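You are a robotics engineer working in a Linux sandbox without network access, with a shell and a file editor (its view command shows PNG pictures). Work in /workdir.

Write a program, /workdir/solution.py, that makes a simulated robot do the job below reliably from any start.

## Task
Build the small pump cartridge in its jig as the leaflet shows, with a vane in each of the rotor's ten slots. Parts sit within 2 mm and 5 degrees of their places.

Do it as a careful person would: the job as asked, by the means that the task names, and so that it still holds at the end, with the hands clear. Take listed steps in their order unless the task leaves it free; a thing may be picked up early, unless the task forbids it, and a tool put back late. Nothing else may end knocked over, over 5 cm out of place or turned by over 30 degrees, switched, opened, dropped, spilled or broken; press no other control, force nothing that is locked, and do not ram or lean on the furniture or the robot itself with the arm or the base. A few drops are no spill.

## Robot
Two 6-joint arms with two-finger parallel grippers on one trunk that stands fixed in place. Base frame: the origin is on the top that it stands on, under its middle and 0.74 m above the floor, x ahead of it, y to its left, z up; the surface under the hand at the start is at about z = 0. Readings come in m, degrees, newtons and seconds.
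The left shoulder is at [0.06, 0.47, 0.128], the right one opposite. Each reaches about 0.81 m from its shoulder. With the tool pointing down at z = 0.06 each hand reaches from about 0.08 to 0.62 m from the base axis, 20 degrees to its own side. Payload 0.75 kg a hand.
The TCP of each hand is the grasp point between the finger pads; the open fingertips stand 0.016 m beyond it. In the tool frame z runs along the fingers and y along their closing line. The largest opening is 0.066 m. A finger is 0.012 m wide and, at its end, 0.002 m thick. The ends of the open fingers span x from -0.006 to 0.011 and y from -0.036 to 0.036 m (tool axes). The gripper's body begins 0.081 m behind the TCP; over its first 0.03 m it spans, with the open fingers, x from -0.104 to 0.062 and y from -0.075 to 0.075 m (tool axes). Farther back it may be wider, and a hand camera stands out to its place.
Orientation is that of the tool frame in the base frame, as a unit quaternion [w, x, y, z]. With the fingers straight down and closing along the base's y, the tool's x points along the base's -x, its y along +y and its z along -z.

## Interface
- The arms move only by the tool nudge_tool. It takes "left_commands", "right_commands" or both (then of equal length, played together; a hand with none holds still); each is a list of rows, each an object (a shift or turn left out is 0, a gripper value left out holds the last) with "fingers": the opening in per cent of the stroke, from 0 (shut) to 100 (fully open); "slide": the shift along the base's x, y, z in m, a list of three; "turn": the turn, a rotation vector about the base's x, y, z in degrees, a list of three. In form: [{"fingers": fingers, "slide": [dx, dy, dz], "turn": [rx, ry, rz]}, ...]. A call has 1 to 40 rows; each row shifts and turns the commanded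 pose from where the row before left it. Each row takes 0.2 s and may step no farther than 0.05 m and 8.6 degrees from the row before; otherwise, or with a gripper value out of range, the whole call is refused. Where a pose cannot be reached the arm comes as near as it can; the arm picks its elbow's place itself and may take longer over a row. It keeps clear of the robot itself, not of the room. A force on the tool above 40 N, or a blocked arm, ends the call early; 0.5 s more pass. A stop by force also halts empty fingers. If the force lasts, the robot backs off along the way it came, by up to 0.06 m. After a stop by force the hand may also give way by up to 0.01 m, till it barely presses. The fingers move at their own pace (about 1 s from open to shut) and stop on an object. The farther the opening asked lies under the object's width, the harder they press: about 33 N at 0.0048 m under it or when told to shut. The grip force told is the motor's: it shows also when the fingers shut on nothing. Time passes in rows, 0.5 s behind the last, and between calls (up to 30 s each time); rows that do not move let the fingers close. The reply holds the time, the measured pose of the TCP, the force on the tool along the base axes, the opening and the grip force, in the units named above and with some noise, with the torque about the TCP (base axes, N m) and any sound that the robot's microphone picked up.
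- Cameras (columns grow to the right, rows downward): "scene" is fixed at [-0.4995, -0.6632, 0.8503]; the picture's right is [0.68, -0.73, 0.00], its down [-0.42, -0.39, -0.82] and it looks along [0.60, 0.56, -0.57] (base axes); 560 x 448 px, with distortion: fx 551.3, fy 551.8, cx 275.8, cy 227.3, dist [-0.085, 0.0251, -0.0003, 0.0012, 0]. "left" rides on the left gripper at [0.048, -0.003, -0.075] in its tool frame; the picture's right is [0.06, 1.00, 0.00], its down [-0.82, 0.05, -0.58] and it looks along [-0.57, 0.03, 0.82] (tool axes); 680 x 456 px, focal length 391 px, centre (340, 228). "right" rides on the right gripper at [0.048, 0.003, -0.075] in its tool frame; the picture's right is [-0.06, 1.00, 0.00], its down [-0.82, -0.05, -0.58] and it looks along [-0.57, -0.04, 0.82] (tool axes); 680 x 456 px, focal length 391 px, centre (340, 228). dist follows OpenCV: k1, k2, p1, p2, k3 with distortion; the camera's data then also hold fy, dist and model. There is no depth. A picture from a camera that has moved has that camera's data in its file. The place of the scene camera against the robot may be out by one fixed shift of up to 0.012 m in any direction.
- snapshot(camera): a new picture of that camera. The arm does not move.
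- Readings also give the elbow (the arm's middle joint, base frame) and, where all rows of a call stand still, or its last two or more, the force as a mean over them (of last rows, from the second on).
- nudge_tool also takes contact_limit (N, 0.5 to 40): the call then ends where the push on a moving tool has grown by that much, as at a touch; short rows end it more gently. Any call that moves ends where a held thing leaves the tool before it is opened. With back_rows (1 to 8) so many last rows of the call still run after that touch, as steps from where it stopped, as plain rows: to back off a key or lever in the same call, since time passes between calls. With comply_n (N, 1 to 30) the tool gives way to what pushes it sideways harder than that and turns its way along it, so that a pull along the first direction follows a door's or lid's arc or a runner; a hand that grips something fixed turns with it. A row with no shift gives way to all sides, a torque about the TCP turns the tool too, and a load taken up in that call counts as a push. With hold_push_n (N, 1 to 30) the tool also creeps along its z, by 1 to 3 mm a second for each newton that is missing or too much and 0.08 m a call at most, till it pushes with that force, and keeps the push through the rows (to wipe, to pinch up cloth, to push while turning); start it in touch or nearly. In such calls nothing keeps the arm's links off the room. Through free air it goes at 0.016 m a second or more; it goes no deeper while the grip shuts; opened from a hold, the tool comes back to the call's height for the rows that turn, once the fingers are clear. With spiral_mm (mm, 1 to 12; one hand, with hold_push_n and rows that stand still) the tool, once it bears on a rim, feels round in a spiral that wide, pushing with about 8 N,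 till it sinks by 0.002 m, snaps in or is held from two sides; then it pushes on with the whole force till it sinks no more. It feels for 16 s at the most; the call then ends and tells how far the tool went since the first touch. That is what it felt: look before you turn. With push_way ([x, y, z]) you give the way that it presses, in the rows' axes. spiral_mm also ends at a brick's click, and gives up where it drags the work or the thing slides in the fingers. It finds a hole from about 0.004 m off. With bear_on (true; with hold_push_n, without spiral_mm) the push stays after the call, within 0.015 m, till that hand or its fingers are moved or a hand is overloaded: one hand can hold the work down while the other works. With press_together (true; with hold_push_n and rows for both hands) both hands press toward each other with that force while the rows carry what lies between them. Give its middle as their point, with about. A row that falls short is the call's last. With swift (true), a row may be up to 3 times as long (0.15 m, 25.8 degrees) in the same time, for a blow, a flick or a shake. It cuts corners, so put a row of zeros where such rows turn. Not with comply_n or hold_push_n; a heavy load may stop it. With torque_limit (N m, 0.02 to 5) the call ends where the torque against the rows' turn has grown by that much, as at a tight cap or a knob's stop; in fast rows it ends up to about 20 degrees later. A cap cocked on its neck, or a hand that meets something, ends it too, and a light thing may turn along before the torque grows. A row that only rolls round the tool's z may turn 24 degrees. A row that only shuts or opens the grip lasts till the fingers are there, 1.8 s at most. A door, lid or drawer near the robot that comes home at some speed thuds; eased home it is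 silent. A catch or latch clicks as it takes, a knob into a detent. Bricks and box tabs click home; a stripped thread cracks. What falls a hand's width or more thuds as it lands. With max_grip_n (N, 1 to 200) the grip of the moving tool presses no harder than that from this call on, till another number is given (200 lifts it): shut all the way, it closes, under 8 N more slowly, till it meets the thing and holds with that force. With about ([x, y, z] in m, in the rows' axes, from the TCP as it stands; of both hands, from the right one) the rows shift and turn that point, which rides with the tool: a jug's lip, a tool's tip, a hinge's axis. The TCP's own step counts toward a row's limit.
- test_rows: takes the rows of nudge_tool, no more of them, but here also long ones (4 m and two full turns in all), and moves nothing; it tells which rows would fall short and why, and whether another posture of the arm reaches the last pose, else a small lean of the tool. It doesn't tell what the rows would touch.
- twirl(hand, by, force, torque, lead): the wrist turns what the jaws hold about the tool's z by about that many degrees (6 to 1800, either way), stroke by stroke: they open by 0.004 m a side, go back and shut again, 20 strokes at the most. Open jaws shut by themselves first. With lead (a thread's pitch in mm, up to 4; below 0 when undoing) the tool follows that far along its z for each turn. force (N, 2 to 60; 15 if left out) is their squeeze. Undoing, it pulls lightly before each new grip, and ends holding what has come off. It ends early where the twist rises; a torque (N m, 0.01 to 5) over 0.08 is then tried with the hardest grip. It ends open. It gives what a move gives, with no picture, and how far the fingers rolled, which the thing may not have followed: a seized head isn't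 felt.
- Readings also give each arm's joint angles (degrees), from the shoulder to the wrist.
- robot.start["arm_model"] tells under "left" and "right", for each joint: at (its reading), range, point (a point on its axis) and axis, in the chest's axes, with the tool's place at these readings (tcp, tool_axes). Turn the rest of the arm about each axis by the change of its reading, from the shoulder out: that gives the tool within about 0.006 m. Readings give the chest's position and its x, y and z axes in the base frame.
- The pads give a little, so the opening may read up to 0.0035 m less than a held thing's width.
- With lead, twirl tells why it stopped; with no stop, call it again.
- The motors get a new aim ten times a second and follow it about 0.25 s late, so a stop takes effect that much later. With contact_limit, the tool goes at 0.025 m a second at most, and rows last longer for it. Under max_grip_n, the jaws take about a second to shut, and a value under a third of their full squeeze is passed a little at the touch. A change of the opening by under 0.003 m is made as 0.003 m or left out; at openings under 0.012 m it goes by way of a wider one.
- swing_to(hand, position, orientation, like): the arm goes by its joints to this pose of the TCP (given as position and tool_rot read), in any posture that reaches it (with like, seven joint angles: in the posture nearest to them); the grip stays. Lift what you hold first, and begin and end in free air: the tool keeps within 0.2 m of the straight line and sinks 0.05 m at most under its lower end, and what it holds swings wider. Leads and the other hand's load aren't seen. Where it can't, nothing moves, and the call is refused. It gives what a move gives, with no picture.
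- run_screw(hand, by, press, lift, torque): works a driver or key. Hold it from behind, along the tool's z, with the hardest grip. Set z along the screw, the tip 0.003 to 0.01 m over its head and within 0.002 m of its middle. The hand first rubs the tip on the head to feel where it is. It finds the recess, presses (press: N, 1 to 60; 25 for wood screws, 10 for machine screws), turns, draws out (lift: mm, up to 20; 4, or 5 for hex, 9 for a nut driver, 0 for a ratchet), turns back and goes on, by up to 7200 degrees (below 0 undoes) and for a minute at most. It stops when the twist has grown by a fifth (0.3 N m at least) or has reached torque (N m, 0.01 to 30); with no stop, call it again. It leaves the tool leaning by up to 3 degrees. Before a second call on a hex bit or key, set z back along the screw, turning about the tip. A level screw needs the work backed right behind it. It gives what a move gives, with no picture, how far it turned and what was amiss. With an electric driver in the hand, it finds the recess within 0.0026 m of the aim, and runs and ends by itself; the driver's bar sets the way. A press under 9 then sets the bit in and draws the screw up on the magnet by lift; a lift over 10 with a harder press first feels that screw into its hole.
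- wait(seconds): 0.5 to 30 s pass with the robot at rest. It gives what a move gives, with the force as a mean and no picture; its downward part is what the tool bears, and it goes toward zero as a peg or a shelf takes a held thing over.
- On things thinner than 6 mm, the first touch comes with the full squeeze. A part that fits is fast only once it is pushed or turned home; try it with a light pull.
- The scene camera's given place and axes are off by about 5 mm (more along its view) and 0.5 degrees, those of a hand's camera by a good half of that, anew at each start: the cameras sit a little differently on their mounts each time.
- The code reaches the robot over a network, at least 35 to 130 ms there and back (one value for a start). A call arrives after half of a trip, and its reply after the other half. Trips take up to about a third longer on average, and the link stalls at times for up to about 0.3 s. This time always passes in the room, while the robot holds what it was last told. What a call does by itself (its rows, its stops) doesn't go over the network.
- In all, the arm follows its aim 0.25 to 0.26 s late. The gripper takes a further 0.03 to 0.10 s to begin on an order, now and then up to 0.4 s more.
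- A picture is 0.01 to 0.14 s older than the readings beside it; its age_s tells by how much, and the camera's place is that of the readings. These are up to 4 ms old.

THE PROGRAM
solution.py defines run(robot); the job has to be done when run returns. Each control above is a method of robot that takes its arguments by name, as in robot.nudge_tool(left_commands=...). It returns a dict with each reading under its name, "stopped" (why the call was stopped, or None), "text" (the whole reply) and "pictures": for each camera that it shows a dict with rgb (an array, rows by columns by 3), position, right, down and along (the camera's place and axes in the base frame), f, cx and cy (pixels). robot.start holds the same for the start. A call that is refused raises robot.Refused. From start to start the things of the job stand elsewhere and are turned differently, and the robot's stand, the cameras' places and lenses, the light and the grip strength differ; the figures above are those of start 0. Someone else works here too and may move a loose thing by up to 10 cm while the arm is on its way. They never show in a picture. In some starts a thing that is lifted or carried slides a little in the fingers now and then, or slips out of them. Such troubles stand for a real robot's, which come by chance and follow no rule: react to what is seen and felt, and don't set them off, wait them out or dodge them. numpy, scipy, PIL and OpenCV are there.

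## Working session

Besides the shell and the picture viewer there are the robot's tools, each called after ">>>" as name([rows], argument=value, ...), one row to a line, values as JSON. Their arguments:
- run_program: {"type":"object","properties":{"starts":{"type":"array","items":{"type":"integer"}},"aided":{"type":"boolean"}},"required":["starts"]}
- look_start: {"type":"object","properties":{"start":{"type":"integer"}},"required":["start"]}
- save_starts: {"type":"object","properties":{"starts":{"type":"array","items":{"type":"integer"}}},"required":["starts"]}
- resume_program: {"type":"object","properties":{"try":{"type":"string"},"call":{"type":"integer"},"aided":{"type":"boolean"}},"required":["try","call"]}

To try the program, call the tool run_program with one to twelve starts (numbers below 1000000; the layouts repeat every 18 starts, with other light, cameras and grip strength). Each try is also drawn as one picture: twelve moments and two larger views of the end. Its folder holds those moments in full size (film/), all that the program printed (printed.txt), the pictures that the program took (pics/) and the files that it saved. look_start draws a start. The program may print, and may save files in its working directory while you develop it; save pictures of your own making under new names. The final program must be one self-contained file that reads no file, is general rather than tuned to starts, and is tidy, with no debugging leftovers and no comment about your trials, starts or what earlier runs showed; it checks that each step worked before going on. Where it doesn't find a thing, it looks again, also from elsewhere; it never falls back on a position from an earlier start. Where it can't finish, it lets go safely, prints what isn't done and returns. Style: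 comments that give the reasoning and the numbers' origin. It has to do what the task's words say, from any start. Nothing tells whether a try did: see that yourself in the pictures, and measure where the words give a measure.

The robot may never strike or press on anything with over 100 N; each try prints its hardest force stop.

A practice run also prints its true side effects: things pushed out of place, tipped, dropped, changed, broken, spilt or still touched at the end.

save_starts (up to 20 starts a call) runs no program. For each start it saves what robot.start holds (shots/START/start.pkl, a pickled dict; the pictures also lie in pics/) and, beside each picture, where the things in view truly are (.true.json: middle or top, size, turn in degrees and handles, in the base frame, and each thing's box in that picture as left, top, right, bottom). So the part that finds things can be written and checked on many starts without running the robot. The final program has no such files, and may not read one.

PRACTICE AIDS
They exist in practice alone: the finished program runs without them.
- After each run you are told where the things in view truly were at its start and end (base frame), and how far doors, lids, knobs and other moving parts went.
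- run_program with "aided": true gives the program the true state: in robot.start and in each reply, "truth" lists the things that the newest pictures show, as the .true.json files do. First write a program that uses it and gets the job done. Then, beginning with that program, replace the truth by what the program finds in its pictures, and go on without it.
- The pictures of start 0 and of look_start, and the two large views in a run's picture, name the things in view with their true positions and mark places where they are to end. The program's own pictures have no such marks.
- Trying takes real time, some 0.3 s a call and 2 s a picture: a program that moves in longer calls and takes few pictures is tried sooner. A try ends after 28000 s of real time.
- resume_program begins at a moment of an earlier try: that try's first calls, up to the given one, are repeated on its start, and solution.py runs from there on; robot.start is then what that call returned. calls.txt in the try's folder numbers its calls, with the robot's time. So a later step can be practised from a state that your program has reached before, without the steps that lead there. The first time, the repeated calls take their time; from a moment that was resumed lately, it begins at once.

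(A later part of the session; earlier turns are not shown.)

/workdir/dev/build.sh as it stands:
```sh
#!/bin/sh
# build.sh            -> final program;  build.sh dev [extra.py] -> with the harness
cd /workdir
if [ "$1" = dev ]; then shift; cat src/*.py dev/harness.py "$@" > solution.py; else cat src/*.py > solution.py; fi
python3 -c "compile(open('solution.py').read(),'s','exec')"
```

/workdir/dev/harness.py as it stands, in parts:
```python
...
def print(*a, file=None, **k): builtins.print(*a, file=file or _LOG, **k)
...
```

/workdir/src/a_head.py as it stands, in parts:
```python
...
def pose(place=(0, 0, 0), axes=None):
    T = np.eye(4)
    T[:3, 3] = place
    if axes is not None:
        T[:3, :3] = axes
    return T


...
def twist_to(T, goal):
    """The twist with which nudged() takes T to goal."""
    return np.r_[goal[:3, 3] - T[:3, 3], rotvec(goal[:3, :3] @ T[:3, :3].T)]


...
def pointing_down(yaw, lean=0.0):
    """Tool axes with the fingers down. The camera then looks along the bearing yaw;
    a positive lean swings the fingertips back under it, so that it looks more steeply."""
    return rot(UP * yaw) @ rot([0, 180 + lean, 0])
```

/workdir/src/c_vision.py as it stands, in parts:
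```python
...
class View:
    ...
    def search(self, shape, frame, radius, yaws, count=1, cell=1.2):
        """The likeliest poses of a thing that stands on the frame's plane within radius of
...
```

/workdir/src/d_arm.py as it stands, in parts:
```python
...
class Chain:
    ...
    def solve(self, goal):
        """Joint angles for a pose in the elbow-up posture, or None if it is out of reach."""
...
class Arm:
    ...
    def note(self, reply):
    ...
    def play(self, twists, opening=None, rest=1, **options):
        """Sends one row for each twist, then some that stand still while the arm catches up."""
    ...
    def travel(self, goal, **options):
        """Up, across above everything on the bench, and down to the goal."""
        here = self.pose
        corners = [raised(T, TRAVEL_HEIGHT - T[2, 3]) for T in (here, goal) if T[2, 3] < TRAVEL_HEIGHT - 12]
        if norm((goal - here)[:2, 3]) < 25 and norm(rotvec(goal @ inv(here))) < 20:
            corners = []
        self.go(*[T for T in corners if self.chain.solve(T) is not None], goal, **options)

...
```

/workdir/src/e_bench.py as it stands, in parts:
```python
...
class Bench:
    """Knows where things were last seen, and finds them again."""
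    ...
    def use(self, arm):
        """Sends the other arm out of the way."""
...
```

```bash
cd /workdir && cut -c1-420 runs/010_start11/log.txt | head -70
```

```text
0 45 0 {'stopped': None, 'left hand would fall short': "row 16, 17, 18, 19, 20, 21, 22, 23, 24, 25, 26, 27, 28, 29, 30, 31, 32, 33, 34, 35, 36, 37 (row 16: the arm would meet the robot's body; short by 0.006 m and 0.0 degrees; no clear posture reaches the last pose from here)", 'pictures': {}} left hand would fall short: row 16, 17, 18, 19, 20, 21, 22, 23, 24, 25, 26, 27, 28, 29, 30, 31, 32, 33, 34, 35, 36, 37 (row 1
0 45 50 {'stopped': None, 'left hand would fall short': "row 9, 10, 11, 12, 13, 14, 15, 16, 17, 18, 19, 20, 21, 22, 23, 24, 25, 26, 27, 28, 29, 30, 31, 32, 33, 34, 35, 36, 37 (row 9: the arm would meet the robot's body; short by 0.007 m and 0.0 degrees; no clear posture reaches the last pose from here)", 'pictures': {}} left hand would fall short: row 9, 10, 11, 12, 13, 14, 15, 16, 17, 18, 19, 20, 21, 22, 23, 24, 25,
0 45 90  left hand would fall short: row 1, 2, 3, 4, 5, 6, 7, 8, 9, 10, 11, 12, 13, 14, 15, 16, 17, 18, 19, 20, 21, 22, 23, 24, 25, 26, 27, 28, 29, 30, 31, 32, 33, 34, 35, 36, 37 (row 1: the arm would meet the robot's body; short by 0.16 m and 0.0 degrees; no clear posture reaches the last pose from here)
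0 150 0  left hand would fall short: row 16, 17, 18, 19, 20, 21, 22, 23, 24, 25, 26, 27, 28, 29, 30, 31, 32, 33, 34, 35, 36, 37 (row 16: the arm would meet the robot's body; short by 0.006 m and 0.0 degrees; no clear posture reaches the last pose from here)
0 150 50  left hand would fall short: row 9, 10, 11, 12, 13, 14, 15, 16, 17, 18, 19, 20, 21, 22, 23, 24, 25, 26, 27, 28, 29, 30, 31, 32, 33, 34, 35, 36, 37 (row 9: the arm would meet the robot's body; short by 0.007 m and 0.0 degrees; no clear posture reaches the last pose from here)
0 150 90  left hand would fall short: row 1, 2, 3, 4, 5, 6, 7, 8, 9, 10, 11, 12, 13, 14, 15, 16, 17, 18, 19, 20, 21, 22, 23, 24, 25, 26, 27, 28, 29, 30, 31, 32, 33, 34, 35, 36, 37 (row 1: the arm would meet the robot's body; short by 0.139 m and 0.0 degrees; no clear posture reaches the last pose from here)
90 45 0  left hand would fall short: row 16, 17, 18, 19, 20, 21, 22, 23, 24, 25, 26, 27, 28, 29, 30, 31, 32, 33, 34, 35, 36, 37 (row 16: the arm would meet the robot's body; short by 0.005 m and 0.0 degrees; no clear posture reaches the last pose from here)
90 45 50  left hand would fall short: row 9, 10, 11, 12, 13, 14, 15, 16, 17, 18, 19, 20, 21, 22, 23, 24, 25, 26, 27, 28, 29, 30, 31, 32, 33, 34, 35, 36, 37 (row 9: the arm would meet the robot's body; short by 0.007 m and 0.0 degrees; no clear posture reaches the last pose from here)
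90 45 90  left hand would fall short: row 1, 2, 3, 4, 5, 6, 7, 8, 9, 10, 11, 12, 13, 14, 15, 16, 17, 18, 19, 20, 21, 22, 23, 24, 25, 26, 27, 28, 29, 30, 31, 32, 33, 34, 35, 36, 37 (row 1: the arm would meet the robot's body; short by 0.157 m and 0.0 degrees; no clear posture reaches the last pose from here)
90 150 0  left hand would fall short: row 16, 17, 18, 19, 20, 21, 22, 23, 24, 25, 26, 27, 28, 29, 30, 31, 32, 33, 34, 35, 36, 37 (row 16: the arm would meet the robot's body; short by 0.004 m and 0.0 degrees; no clear posture reaches the last pose from here)
90 150 50  left hand would fall short: row 9, 10, 11, 12, 13, 14, 15, 16, 17, 18, 19, 20, 21, 22, 23, 24, 25, 26, 27, 28, 29, 30, 31, 32, 33, 34, 35, 36, 37 (row 9: the arm would meet the robot's body; short by 0.007 m and 0.0 degrees; no clear posture reaches the last pose from here)
90 150 90  left hand would fall short: row 1, 2, 3, 4, 5, 6, 7, 8, 9, 10, 11, 12, 13, 14, 15, 16, 17, 18, 19, 20, 21, 22, 23, 24, 25, 26, 27, 28, 29, 30, 31, 32, 33, 34, 35, 36, 37 (row 1: the arm would meet the robot's body; short by 0.137 m and 0.0 degrees; no clear posture reaches the last pose from here)
180 45 0  left hand would fall short: row 16, 17, 18, 19, 20, 21, 22, 23, 24, 25, 26, 27, 28, 29, 30, 31, 32, 33, 34, 35, 36, 37 (row 16: the arm would meet the robot's body; short by 0.007 m and 0.0 degrees; no clear posture reaches the last pose from here)
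180 45 50  left hand would fall short: row 8, 9, 10, 11, 12, 13, 14, 15, 16, 17, 18, 19, 20, 21, 22, 23, 24, 25, 26, 27, 28, 29, 30, 31, 32, 33, 34, 35, 36, 37 (row 8: the arm would meet the robot's body; short by 0.004 m and 0.0 degrees; no clear posture reaches the last pose from here)
180 45 90  left hand would fall short: row 1, 2, 3, 4, 5, 6, 7, 8, 9, 10, 11, 12, 13, 14, 15, 16, 17, 18, 19, 20, 21, 22, 23, 24, 25, 26, 27, 28, 29, 30, 31, 32, 33, 34, 35, 36, 37 (row 1: the arm would meet the robot's body; short by 0.158 m and 1.0 degrees; no clear posture reaches the last pose from here)
180 150 0  left hand would fall short: row 16, 17, 18, 19, 20, 21, 22, 23, 24, 25, 26, 27, 28, 29, 30, 31, 32, 33, 34, 35, 36, 37 (row 16: the arm would meet the robot's body; short by 0.006 m and 0.0 degrees; no clear posture reaches the last pose from here)
180 150 50  left hand would fall short: row 8, 9, 10, 11, 12, 13, 14, 15, 16, 17, 18, 19, 20, 21, 22, 23, 24, 25, 26, 27, 28, 29, 30, 31, 32, 33, 34, 35, 36, 37 (row 8: the arm would meet the robot's body; short by 0.004 m and 0.0 degrees; no clear posture reaches the last pose from here)
180 150 90  left hand would fall short: row 1, 2, 3, 4, 5, 6, 7, 8, 9, 10, 11, 12, 13, 14, 15, 16, 17, 18, 19, 20, 21, 22, 23, 24, 25, 26, 27, 28, 29, 30, 31, 32, 33, 34, 35, 36, 37 (row 1: the arm would meet the robot's body; short by 0.138 m and 1.0 degrees; no clear posture reaches the last pose from here)
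-90 45 0  left hand would fall short: row 16, 17, 18, 19, 20, 21, 22, 23, 24, 25, 26, 27, 28, 29, 30, 31, 32, 33, 34, 35, 36, 37 (row 16: the arm would meet the robot's body; short by 0.006 m and 0.0 degrees; no clear posture reaches the last pose from here)
-90 45 50  left hand would fall short: row 9, 10, 11, 12, 13, 14, 15, 16, 17, 18, 19, 20, 21, 22, 23, 24, 25, 26, 27, 28, 29, 30, 31, 32, 33, 34, 35, 36, 37 (row 9: the arm would meet the robot's body; short by 0.008 m and 0.0 degrees; no clear posture reaches the last pose from here)
-90 45 90  left hand would fall short: row 1, 2, 3, 4, 5, 6, 7, 8, 9, 10, 11, 12, 13, 14, 15, 16, 17, 18, 19, 20, 21, 22, 23, 24, 25, 26, 27, 28, 29, 30, 31, 32, 33, 34, 35, 36, 37 (row 1: the arm would meet the robot's body; short by 0.158 m and 1.0 degrees; no clear posture reaches the last pose from here)
-90 150 0  left hand would fall short: row 16, 17, 18, 19, 20, 21, 22, 23, 24, 25, 26, 27, 28, 29, 30, 31, 32, 33, 34, 35, 36, 37 (row 16: the arm would meet the robot's body; short by 0.006 m and 0.0 degrees; no clear posture reaches the last pose from here)
-90 150 50  left hand would fall short: row 9, 10, 11, 12, 13, 14, 15, 16, 17, 18, 19, 20, 21, 22, 23, 24, 25, 26, 27, 28, 29, 30, 31, 32, 33, 34, 35, 36, 37 (row 9: the arm would meet the robot's body; short by 0.008 m and 0.0 degrees; no clear posture reaches the last pose from here)
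-90 150 90  left hand would fall short: row 1, 2, 3, 4, 5, 6, 7, 8, 9, 10, 11, 12, 13, 14, 15, 16, 17, 18, 19, 20, 21, 22, 23, 24, 25, 26, 27, 28, 29, 30, 31, 32, 33, 34, 35, 36, 37 (row 1: the arm would meet the robot's body; short by 0.138 m and 1.0 degrees; no clear posture reaches the last pose from here)
time_s: 38.0
left_position: [0.1495, 0.0775, 0.1514]
left_tool_rot: [-0.004, 1.0, 0.0, -0.011]
left_force: [-1.9, 8.4, -1.5]
left_wrist_torque: [0.13, 0.1, 0.0]
left_gripper_width: 0.066
left_grip_force: 0.1
left_joint angles: [76.6, 10.1, 0.0, 91.8, 1.1, 78.8, -103.7]
left_elbow: [0.086, 0.362, 0.413]
left hand out of reach, approached as far as the arm can: row 3 (row 3: the arm would meet the robot's body; short by 0.022 m and 0.0 degrees)
right_position: [0.2467, -0.3908, 0.2461]
right_tool_rot: [0.001, -0.001, 1.0, 0.009]
right_force: [2.0, 0.6, 0.5]
right_wrist_torque: [-0.03, -0.02, 0.02]
right_gripper_width: 0.066
right_grip_force: 0.0
right_joint angles: [22.1, -29.8, 0.0, 114.5, 0.9, 94.9, 22.1]
right_elbow: [-0.0301, -0.5069, 0.418]
left joints allow a turn about the tool's z of: [70.0, -270.0]
chest position: [0.0002, -0.0, 0.128]
chest axes: [[1.0, 0.0, 0.0], [0.0, 1.0, 0.0], [0.0, 0.0, 1.0]] ['stopped', 'text', 'time_s', 'left_position', 'left_tool_rot', 'left_force', 'left_wrist_torque', 'left_gripper_width', 'left_grip_force', 'left_joint angles', 'left_elbow', 'left hand out of reach, approached as far as the arm can', 'right_position', 'right_tool_rot', 'right_force', 'right_wrist_torque', 'right_gripper_width', 'right_grip_force', 'righ
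time_s: 39.4
left_position: [0.1988, 0.0941, 0.1433]
left_tool_rot: [-0.005, 1.0, -0.001, -0.004]
left_force: [3.3, -9.9, 1.3]
left_wrist_torque: [0.18, 0.09, 0.0]
left_gripper_width: 0.066
left_grip_force: 0.0
left_joint angles: [69.7, 10.1, 0.0, 93.3, 0.1, 77.3, -110.5]
left_elbow: [0.099, 0.3661, 0.4131]
right_position: [0.2467, -0.3908, 0.2461]
right_tool_rot: [0.001, -0.001, 1.0, 0.009]
right_force: [1.6, 0.3, 0.2]
right_wrist_torque: [0.02, -0.01, 0.0]
right_gripper_width: 0.066
right_grip_force: 0.0
right_joint angles: [22.1, -29.8, 0.0, 114.5, 0.9, 94.9, 22.1]
right_elbow: [-0.0301, -0.5069, 0.418]
left joints allow a turn about the tool's z of: [60.0, -280.0]
chest position: [0.0002, -0.0, 0.128]
chest axes: [[1.0, 0.0, 0.0], [0.0, 1.0, 0.0], [0.0, 0.0, 1.0]]
time_s: 41.0
left_position: [0.2999, 0.102, 0.1535]
left_tool_rot: [0.006, 1.0, 0.002, 0.003]
left_force: [-2.9, 3.9, -1.0]
left_wrist_torque: [0.17, 0.06, 0.01]
```

```bash
cd /workdir && sed -n '5,8p;11,14p' runs/009_start5/moves.txt | cut -c1-150; grep -n "v26" runs/009_start5/printed.txt; sed -n '60,66p' runs/009_start5/moves.txt | cut -c1-150; cat > dev/x2.py <<'E'
import re
def rows_to(a,b,n):
    tw=twist_to(a,b);return [{'slide':(tw[:3]/n/1000).tolist(),'turn':(tw[3:]/n).tolist()}]*n
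def run(robot):
    b=Bench(robot)
    for L in b.arms:
      b.use(L)
      for yaw,lean in((0,0),(180,0),(180,-25)):
        L.travel(pose([280,100*L.sign,200],pointing_down(yaw,lean)))
        for z in(45,150,260):
          out=[]
          for y in(-80,0,60,120,160,200,260,320):
            S=pose([280,y*L.sign,z],pointing_down(yaw,lean));E=pose([0,y*L.sign,z],pointing_down(yaw,lean))
            r=robot.test_rows(**{L.side+'_commands':rows_to(L.reading,S,1)+rows_to(S,E,35)})
            m=re.search(r'\(row (\d+): ([^;]*);',r['text'])
            out.append('%d:%s'%(y,'%d%s'%(280-8*(int(m[1])-2),'' if 'body' in m[2] else '['+m[2][:18]+']') if m else '-'))
          print(L.side,yaw,lean,z,' '.join(out))
        if L.side=='right': break
E
dev/build.sh dev dev/x2.py
```

```text
5 t4.4 l (329.8 122.1 226.4) F[-1.  1. -2.] w65.9 g0 sent 0   
6 t6.2 l (218.5 113.1 253.6) F[  6. -10.   3.] w65.9 g0 sent 5 [-113.7   -7.1   29.8   -0.7    9.2    0.4] op66.0 
7 t7.0 l (218.4 113.2 253.7) F[ 5. -9.  4.] w65.9 g0 sent 0   
8 t10.1 l (224.3 274.3 262.5) F[ 5. -5.  4.] w65.9 g0 sent 7 [  6.1 160.5   2.5  -0.6   0.3  29.9] op66.0 
11 t15.2 l (93.9 198.6 256.5) F[-2.  5. -4.] w65.9 g0 sent 0   
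12 t18.9 l (346.0 143.0 254.8) F[-9.  9. -7.] w65.9 g0 sent 10 [252.2 -53.6  -0.3   0.1  -0.1  19.3] op66.0 
13 t19.7 l (346.0 142.9 254.9) F[-8.  9. -7.] w65.9 g0 sent 0   
14 t22.8 l (357.5 291.8 255.0) F[ 8. -4.  4.] w65.9 g0 sent 7 [  8.5 150.8   1.3   0.1  -0.2  30.5] op66.0 
85: v26 find rotor (44.4 201.3 0.9 y-4.0 t2.6) sc 0.69 n262
60 t124.3 l (267.2 161.9 131.0) F[-4.  7. -2.] w65.9 g0 sent 4 [12.5 -0.  33.5  8.   5.6 -2.8] op66.0 
61 t125.1 l (267.3 161.9 131.1) F[-4.  5. -2.] w65.9 g0 sent 0   
62 t127.3 l (126.9 195.0 150.5) F[ 3. -8.  1.] w65.9 g0 sent 11 [-231.5   60.3    0.7   -0.1   -0.5  -29.7] op66.0 
63 t128.1 l (126.9 195.1 150.5) F[ 2. -7.  0.] w65.9 g0 sent 0   
64 t132.7 l (282.8 453.5 137.5) F[ 1. -1.  4.] w65.9 g0 sent 18 [156.4 252.9 -18.5  -0.6  -0.6  78.7] op66.0 
65 t133.4 l (282.7 453.5 137.3) F[1. 0. 4.] w65.9 g0 sent 0   
66 t136.2 l (272.5 292.9 130.8) F[ 1. -1.  4.] w65.9 g0 sent 9 [ -11.8 -159.4   -6.     0.4    1.2  -29.8] op66.0 
```

>>> run_program(starts=[14])

```text
start 14: the program ran to its end; ended at 37 s after 106 calls; force stops 0; side effects: none; picture: runs/011_start14/film.png
truly, at the start (base frame, m): slotted rotor middle [0.348, 0.165, 0.017], turned -52.0 degrees; small cam ring middle [0.33, 0.306, 0.017], turned -48.0 degrees; inlet cover middle [0.05, 0.153, 0.014], turned 161.0 degrees; outlet plate middle [0.22, 0.1, 0.041], turned -90.0 degrees; vane block middle [0.231, -0.116, 0.008], turned -105.0 degrees; leaflet middle [0.554, 0.048, 0.133], turned -91.0 degrees; box of nitrile gloves middle [0.57, -0.43, 0.033], turned -98.0 degrees
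truly, at the end (base frame, m): slotted rotor middle [0.348, 0.165, 0.017], turned -52.0 degrees; small cam ring middle [0.33, 0.306, 0.017], turned -48.0 degrees; inlet cover middle [0.05, 0.153, 0.014], turned 161.0 degrees; small vane middle [0.265, -0.063, 0.021], turned -15.0 degrees; small vane middle [0.258, -0.091, 0.021], turned -15.0 degrees; vane block middle [0.231, -0.116, 0.008], turned -105.0 degrees; outlet plate middle [0.22, 0.1, 0.041], turned -90.0 degrees; leaflet middle [0.554, 0.048, 0.133], turned -91.0 degrees
```

```bash
cd /workdir && cut -c1-220 runs/011_start14/log.txt | head -70
```

```text
left 0 0 45 -80:192 0:176 60:160 120:152 160:136 200:128 260:112 320:136
left 0 0 150 -80:288[the arm is stretch] 0:176 60:160 120:144 160:136 200:128 260:112 320:104
left 0 0 260 -80:288[the arm is stretch] 0:288[the arm is stretch] 60:160 120:144 160:136 200:128 260:112 320:104
left 180 0 45 -80:192 0:168 60:160 120:144 160:136 200:128 260:112 320:144
left 180 0 150 -80:288[the arm is stretch] 0:168 60:160 120:144 160:136 200:128 260:112 320:96
left 180 0 260 -80:288[the arm is stretch] 0:288[the arm is stretch] 60:160 120:144 160:136 200:128 260:112 320:96
left 180 -25 45 -80:288[the arm is stretch] 0:88 60:72 120:56 160:48 200:40 260:24 320:112
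left 180 -25 150 -80:288[the arm is stretch] 0:88 60:72 120:56 160:48 200:40 260:24 320:16
left 180 -25 260 -80:288[joint 5 at its end] 0:288[joint 5 at its end] 60:72 120:56 160:48 200:40 260:24 320:16
right 0 0 45 -80:192 0:176 60:160 120:144 160:136 200:128 260:112 320:128
right 0 0 150 -80:288[the arm is stretch] 0:168 60:160 120:144 160:136 200:128 260:112 320:96
right 0 0 260 -80:288[the arm is stretch] 0:288[the arm is stretch] 60:160 120:144 160:136 200:128 260:112 320:96
```

```bash
cd /workdir && cat > dev/x2.py <<'E'
import re
def rows_to(a,b,n):
    tw=twist_to(a,b);return [{'slide':(tw[:3]/n/1000).tolist(),'turn':(tw[3:]/n).tolist()}]*n
def run(robot):
    b=Bench(robot);L=b.arms[0];b.use(L)
    L.travel(pose([200,160,200],pointing_down(0)))
    for p in((75,27,60),(100,36,60),(140,50,60),(122,123,45),(90,160,45),(40,198,45),(65,143,45),(0,250,45),(-50,250,45),(40,198,200)):
        E=pose(p,pointing_down(0))
        r=robot.test_rows(left_commands=rows_to(L.reading,E,1));print(p,L.chain.solve(E),r['text'][28:])
    for p in((90,160,150),(40,198,150),(-20,250,150)):
        try:
            L.note(robot.swing_to(hand='left',position=[x/1000 for x in p],orientation=[0,0,1,0]));print('swung',p,L.pose[:3,3],L.angles);robot.snapshot(camera='scene')
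            r=robot.test_rows(left_commands=[{'slide':[0,0,-.01]}]*10);print(r['text'])
        except robot.Refused as e: print('refused',p,e)
    L.travel(pose([135,170,200],pointing_down(0)));robot.snapshot(camera='scene')
    L.play([np.r_[-5.,0,0,0,0,0]]*8);print(L.reply['text'][:500]);robot.snapshot(camera='scene')
E
dev/build.sh dev dev/x2.py
```

```text
(no output)
```

>>> run_program(starts=[14])

```text
start 14: the program ran to its end; ended at 10 s after 21 calls; force stops 0; side effects: none; picture: runs/012_start14/film.png
truly, at the start (base frame, m): slotted rotor middle [0.348, 0.165, 0.017], turned -52.0 degrees; small cam ring middle [0.33, 0.306, 0.017], turned -48.0 degrees; inlet cover middle [0.05, 0.153, 0.014], turned 161.0 degrees; outlet plate middle [0.22, 0.1, 0.041], turned -90.0 degrees; vane block middle [0.231, -0.116, 0.008], turned -105.0 degrees; leaflet middle [0.554, 0.048, 0.133], turned -91.0 degrees; box of nitrile gloves middle [0.57, -0.43, 0.033], turned -98.0 degrees
truly, at the end (base frame, m): slotted rotor middle [0.348, 0.165, 0.017], turned -52.0 degrees; small cam ring middle [0.33, 0.306, 0.017], turned -48.0 degrees; inlet cover middle [0.05, 0.153, 0.014], turned 161.0 degrees; small vane middle [0.234, -0.178, 0.021], turned -15.0 degrees; outlet plate middle [0.22, 0.1, 0.041], turned -90.0 degrees; vane block middle [0.231, -0.116, 0.008], turned -105.0 degrees; box of nitrile gloves middle [0.57, -0.43, 0.033], turned -98.0 degrees; leaflet middle [0.554, 0.048, 0.133], turned -91.0 degrees
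```

```bash
cd /workdir && cut -c1-330 runs/012_start14/log.txt | head -70; ls runs/012_start14/pics
```

```text
(75, 27, 60) [88.07 22.44 91.75  0.05 65.82 88.  ] row 1 (row 1: the arm would meet the robot's body; short by 0.138 m and 0.0 degrees; no clear posture reaches the last pose from here; it does with the tool turned by [0.0, 30.0, -1.0] degrees about the base axes)
(100, 36, 60) [84.74 21.16 93.81  0.05 65.04 84.68] row 1 (row 1: the arm would meet the robot's body; short by 0.108 m and 0.0 degrees; no clear posture reaches the last pose from here; it does with the tool turned by [-21.0, 21.0, -1.0] degrees about the base axes)
(140, 50, 60) [79.22 19.75 96.06  0.05 64.21 79.16] row 1 (row 1: the arm would meet the robot's body; short by 0.047 m and 0.0 degrees; no clear posture reaches the last pose from here; it does with the tool turned by [-11.0, 11.0, 0.0] degrees about the base axes)
(122, 123, 45) [ 79.88   8.96 115.65   0.05  55.4   79.8 ] row 1 (row 1: the arm would meet the robot's body; short by 0.047 m and 0.0 degrees; no clear posture reaches the last pose from here; it does with the tool turned by [-11.0, 11.0, 0.0] degrees about the base axes)
(90, 160, 45) [ 84.48   2.37 124.66   0.05  52.99  84.4 ] row 1 (row 1: the arm would meet the robot's body; short by 0.082 m and 0.0 degrees; no clear posture reaches the last pose from here; it does with the tool turned by [0.0, 15.0, 0.0] degrees about the base axes)
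(40, 198, 45) [ 94.22  -4.1  132.62   0.06  51.48  94.14] row 1 (row 1: the arm would meet the robot's body; short by 0.131 m and 0.0 degrees; no clear posture reaches the last pose from here; it does with the tool turned by [-21.0, 21.0, -1.0] degrees about the base axes)
(65, 143, 45) [ 89.13   4.89 121.31   0.05  53.81  89.06] row 1 (row 1: the arm would meet the robot's body; short by 0.112 m and 0.0 degrees; no clear posture reaches the last pose from here; it does with the tool turned by [-21.0, 21.0, -1.0] degrees about the base axes)
(0, 250, 45) [105.27 -12.14 141.23   0.05  50.91 105.19] row 1 (row 1: the arm would meet the robot's body; short by 0.173 m and 0.0 degrees; no clear posture reaches the last pose from here)
(-50, 250, 45) [116.58  -8.81 137.85   0.05  50.96 116.5 ] row 1 (row 1: the arm would meet the robot's body; short by 0.222 m and 0.0 degrees; no clear posture reaches the last pose from here)
(40, 198, 200) [ 94.22 -16.   112.34   0.04  83.66  94.17] row 1 (row 1: the arm would meet the robot's body; short by 0.096 m and 0.0 degrees; no clear posture reaches the last pose from here; it does with the tool turned by [-21.0, 21.0, -1.0] degrees about the base axes)
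refused (90, 160, 150) it found no way there; nothing moved
refused (40, 198, 150) it found no way there; nothing moved
refused (-20, 250, 150) it found no way there; nothing moved
time_s: 9.8
left_position: [0.1328, 0.1716, 0.2002]
left_tool_rot: [0.003, -0.002, 1.0, -0.002]
left_force: [1.3, -4.0, 2.0]
left_wrist_torque: [0.17, 0.15, 0.01]
left_gripper_width: 0.0659
left_grip_force: 0.0
left_joint angles: [76.5, -9.7, 0.0, 106.1, -0.3, 83.3, 76.7]
left_elbow: [0.0621, 0.4619, 0.4339]
left hand out of reach, approached as far as the arm can: row 1 (row 1: the arm would meet the robot's body; short by 0.005 m and 0.0 degrees)
right_position: [0.2523, -0.3881, 0.2429]
right
000_left.json
000_left.png
000_right.json
000_right.png
000_scene.json
000_scene.png
020_scene.json
020_scene.png
022_scene.json
022_scene.png
```

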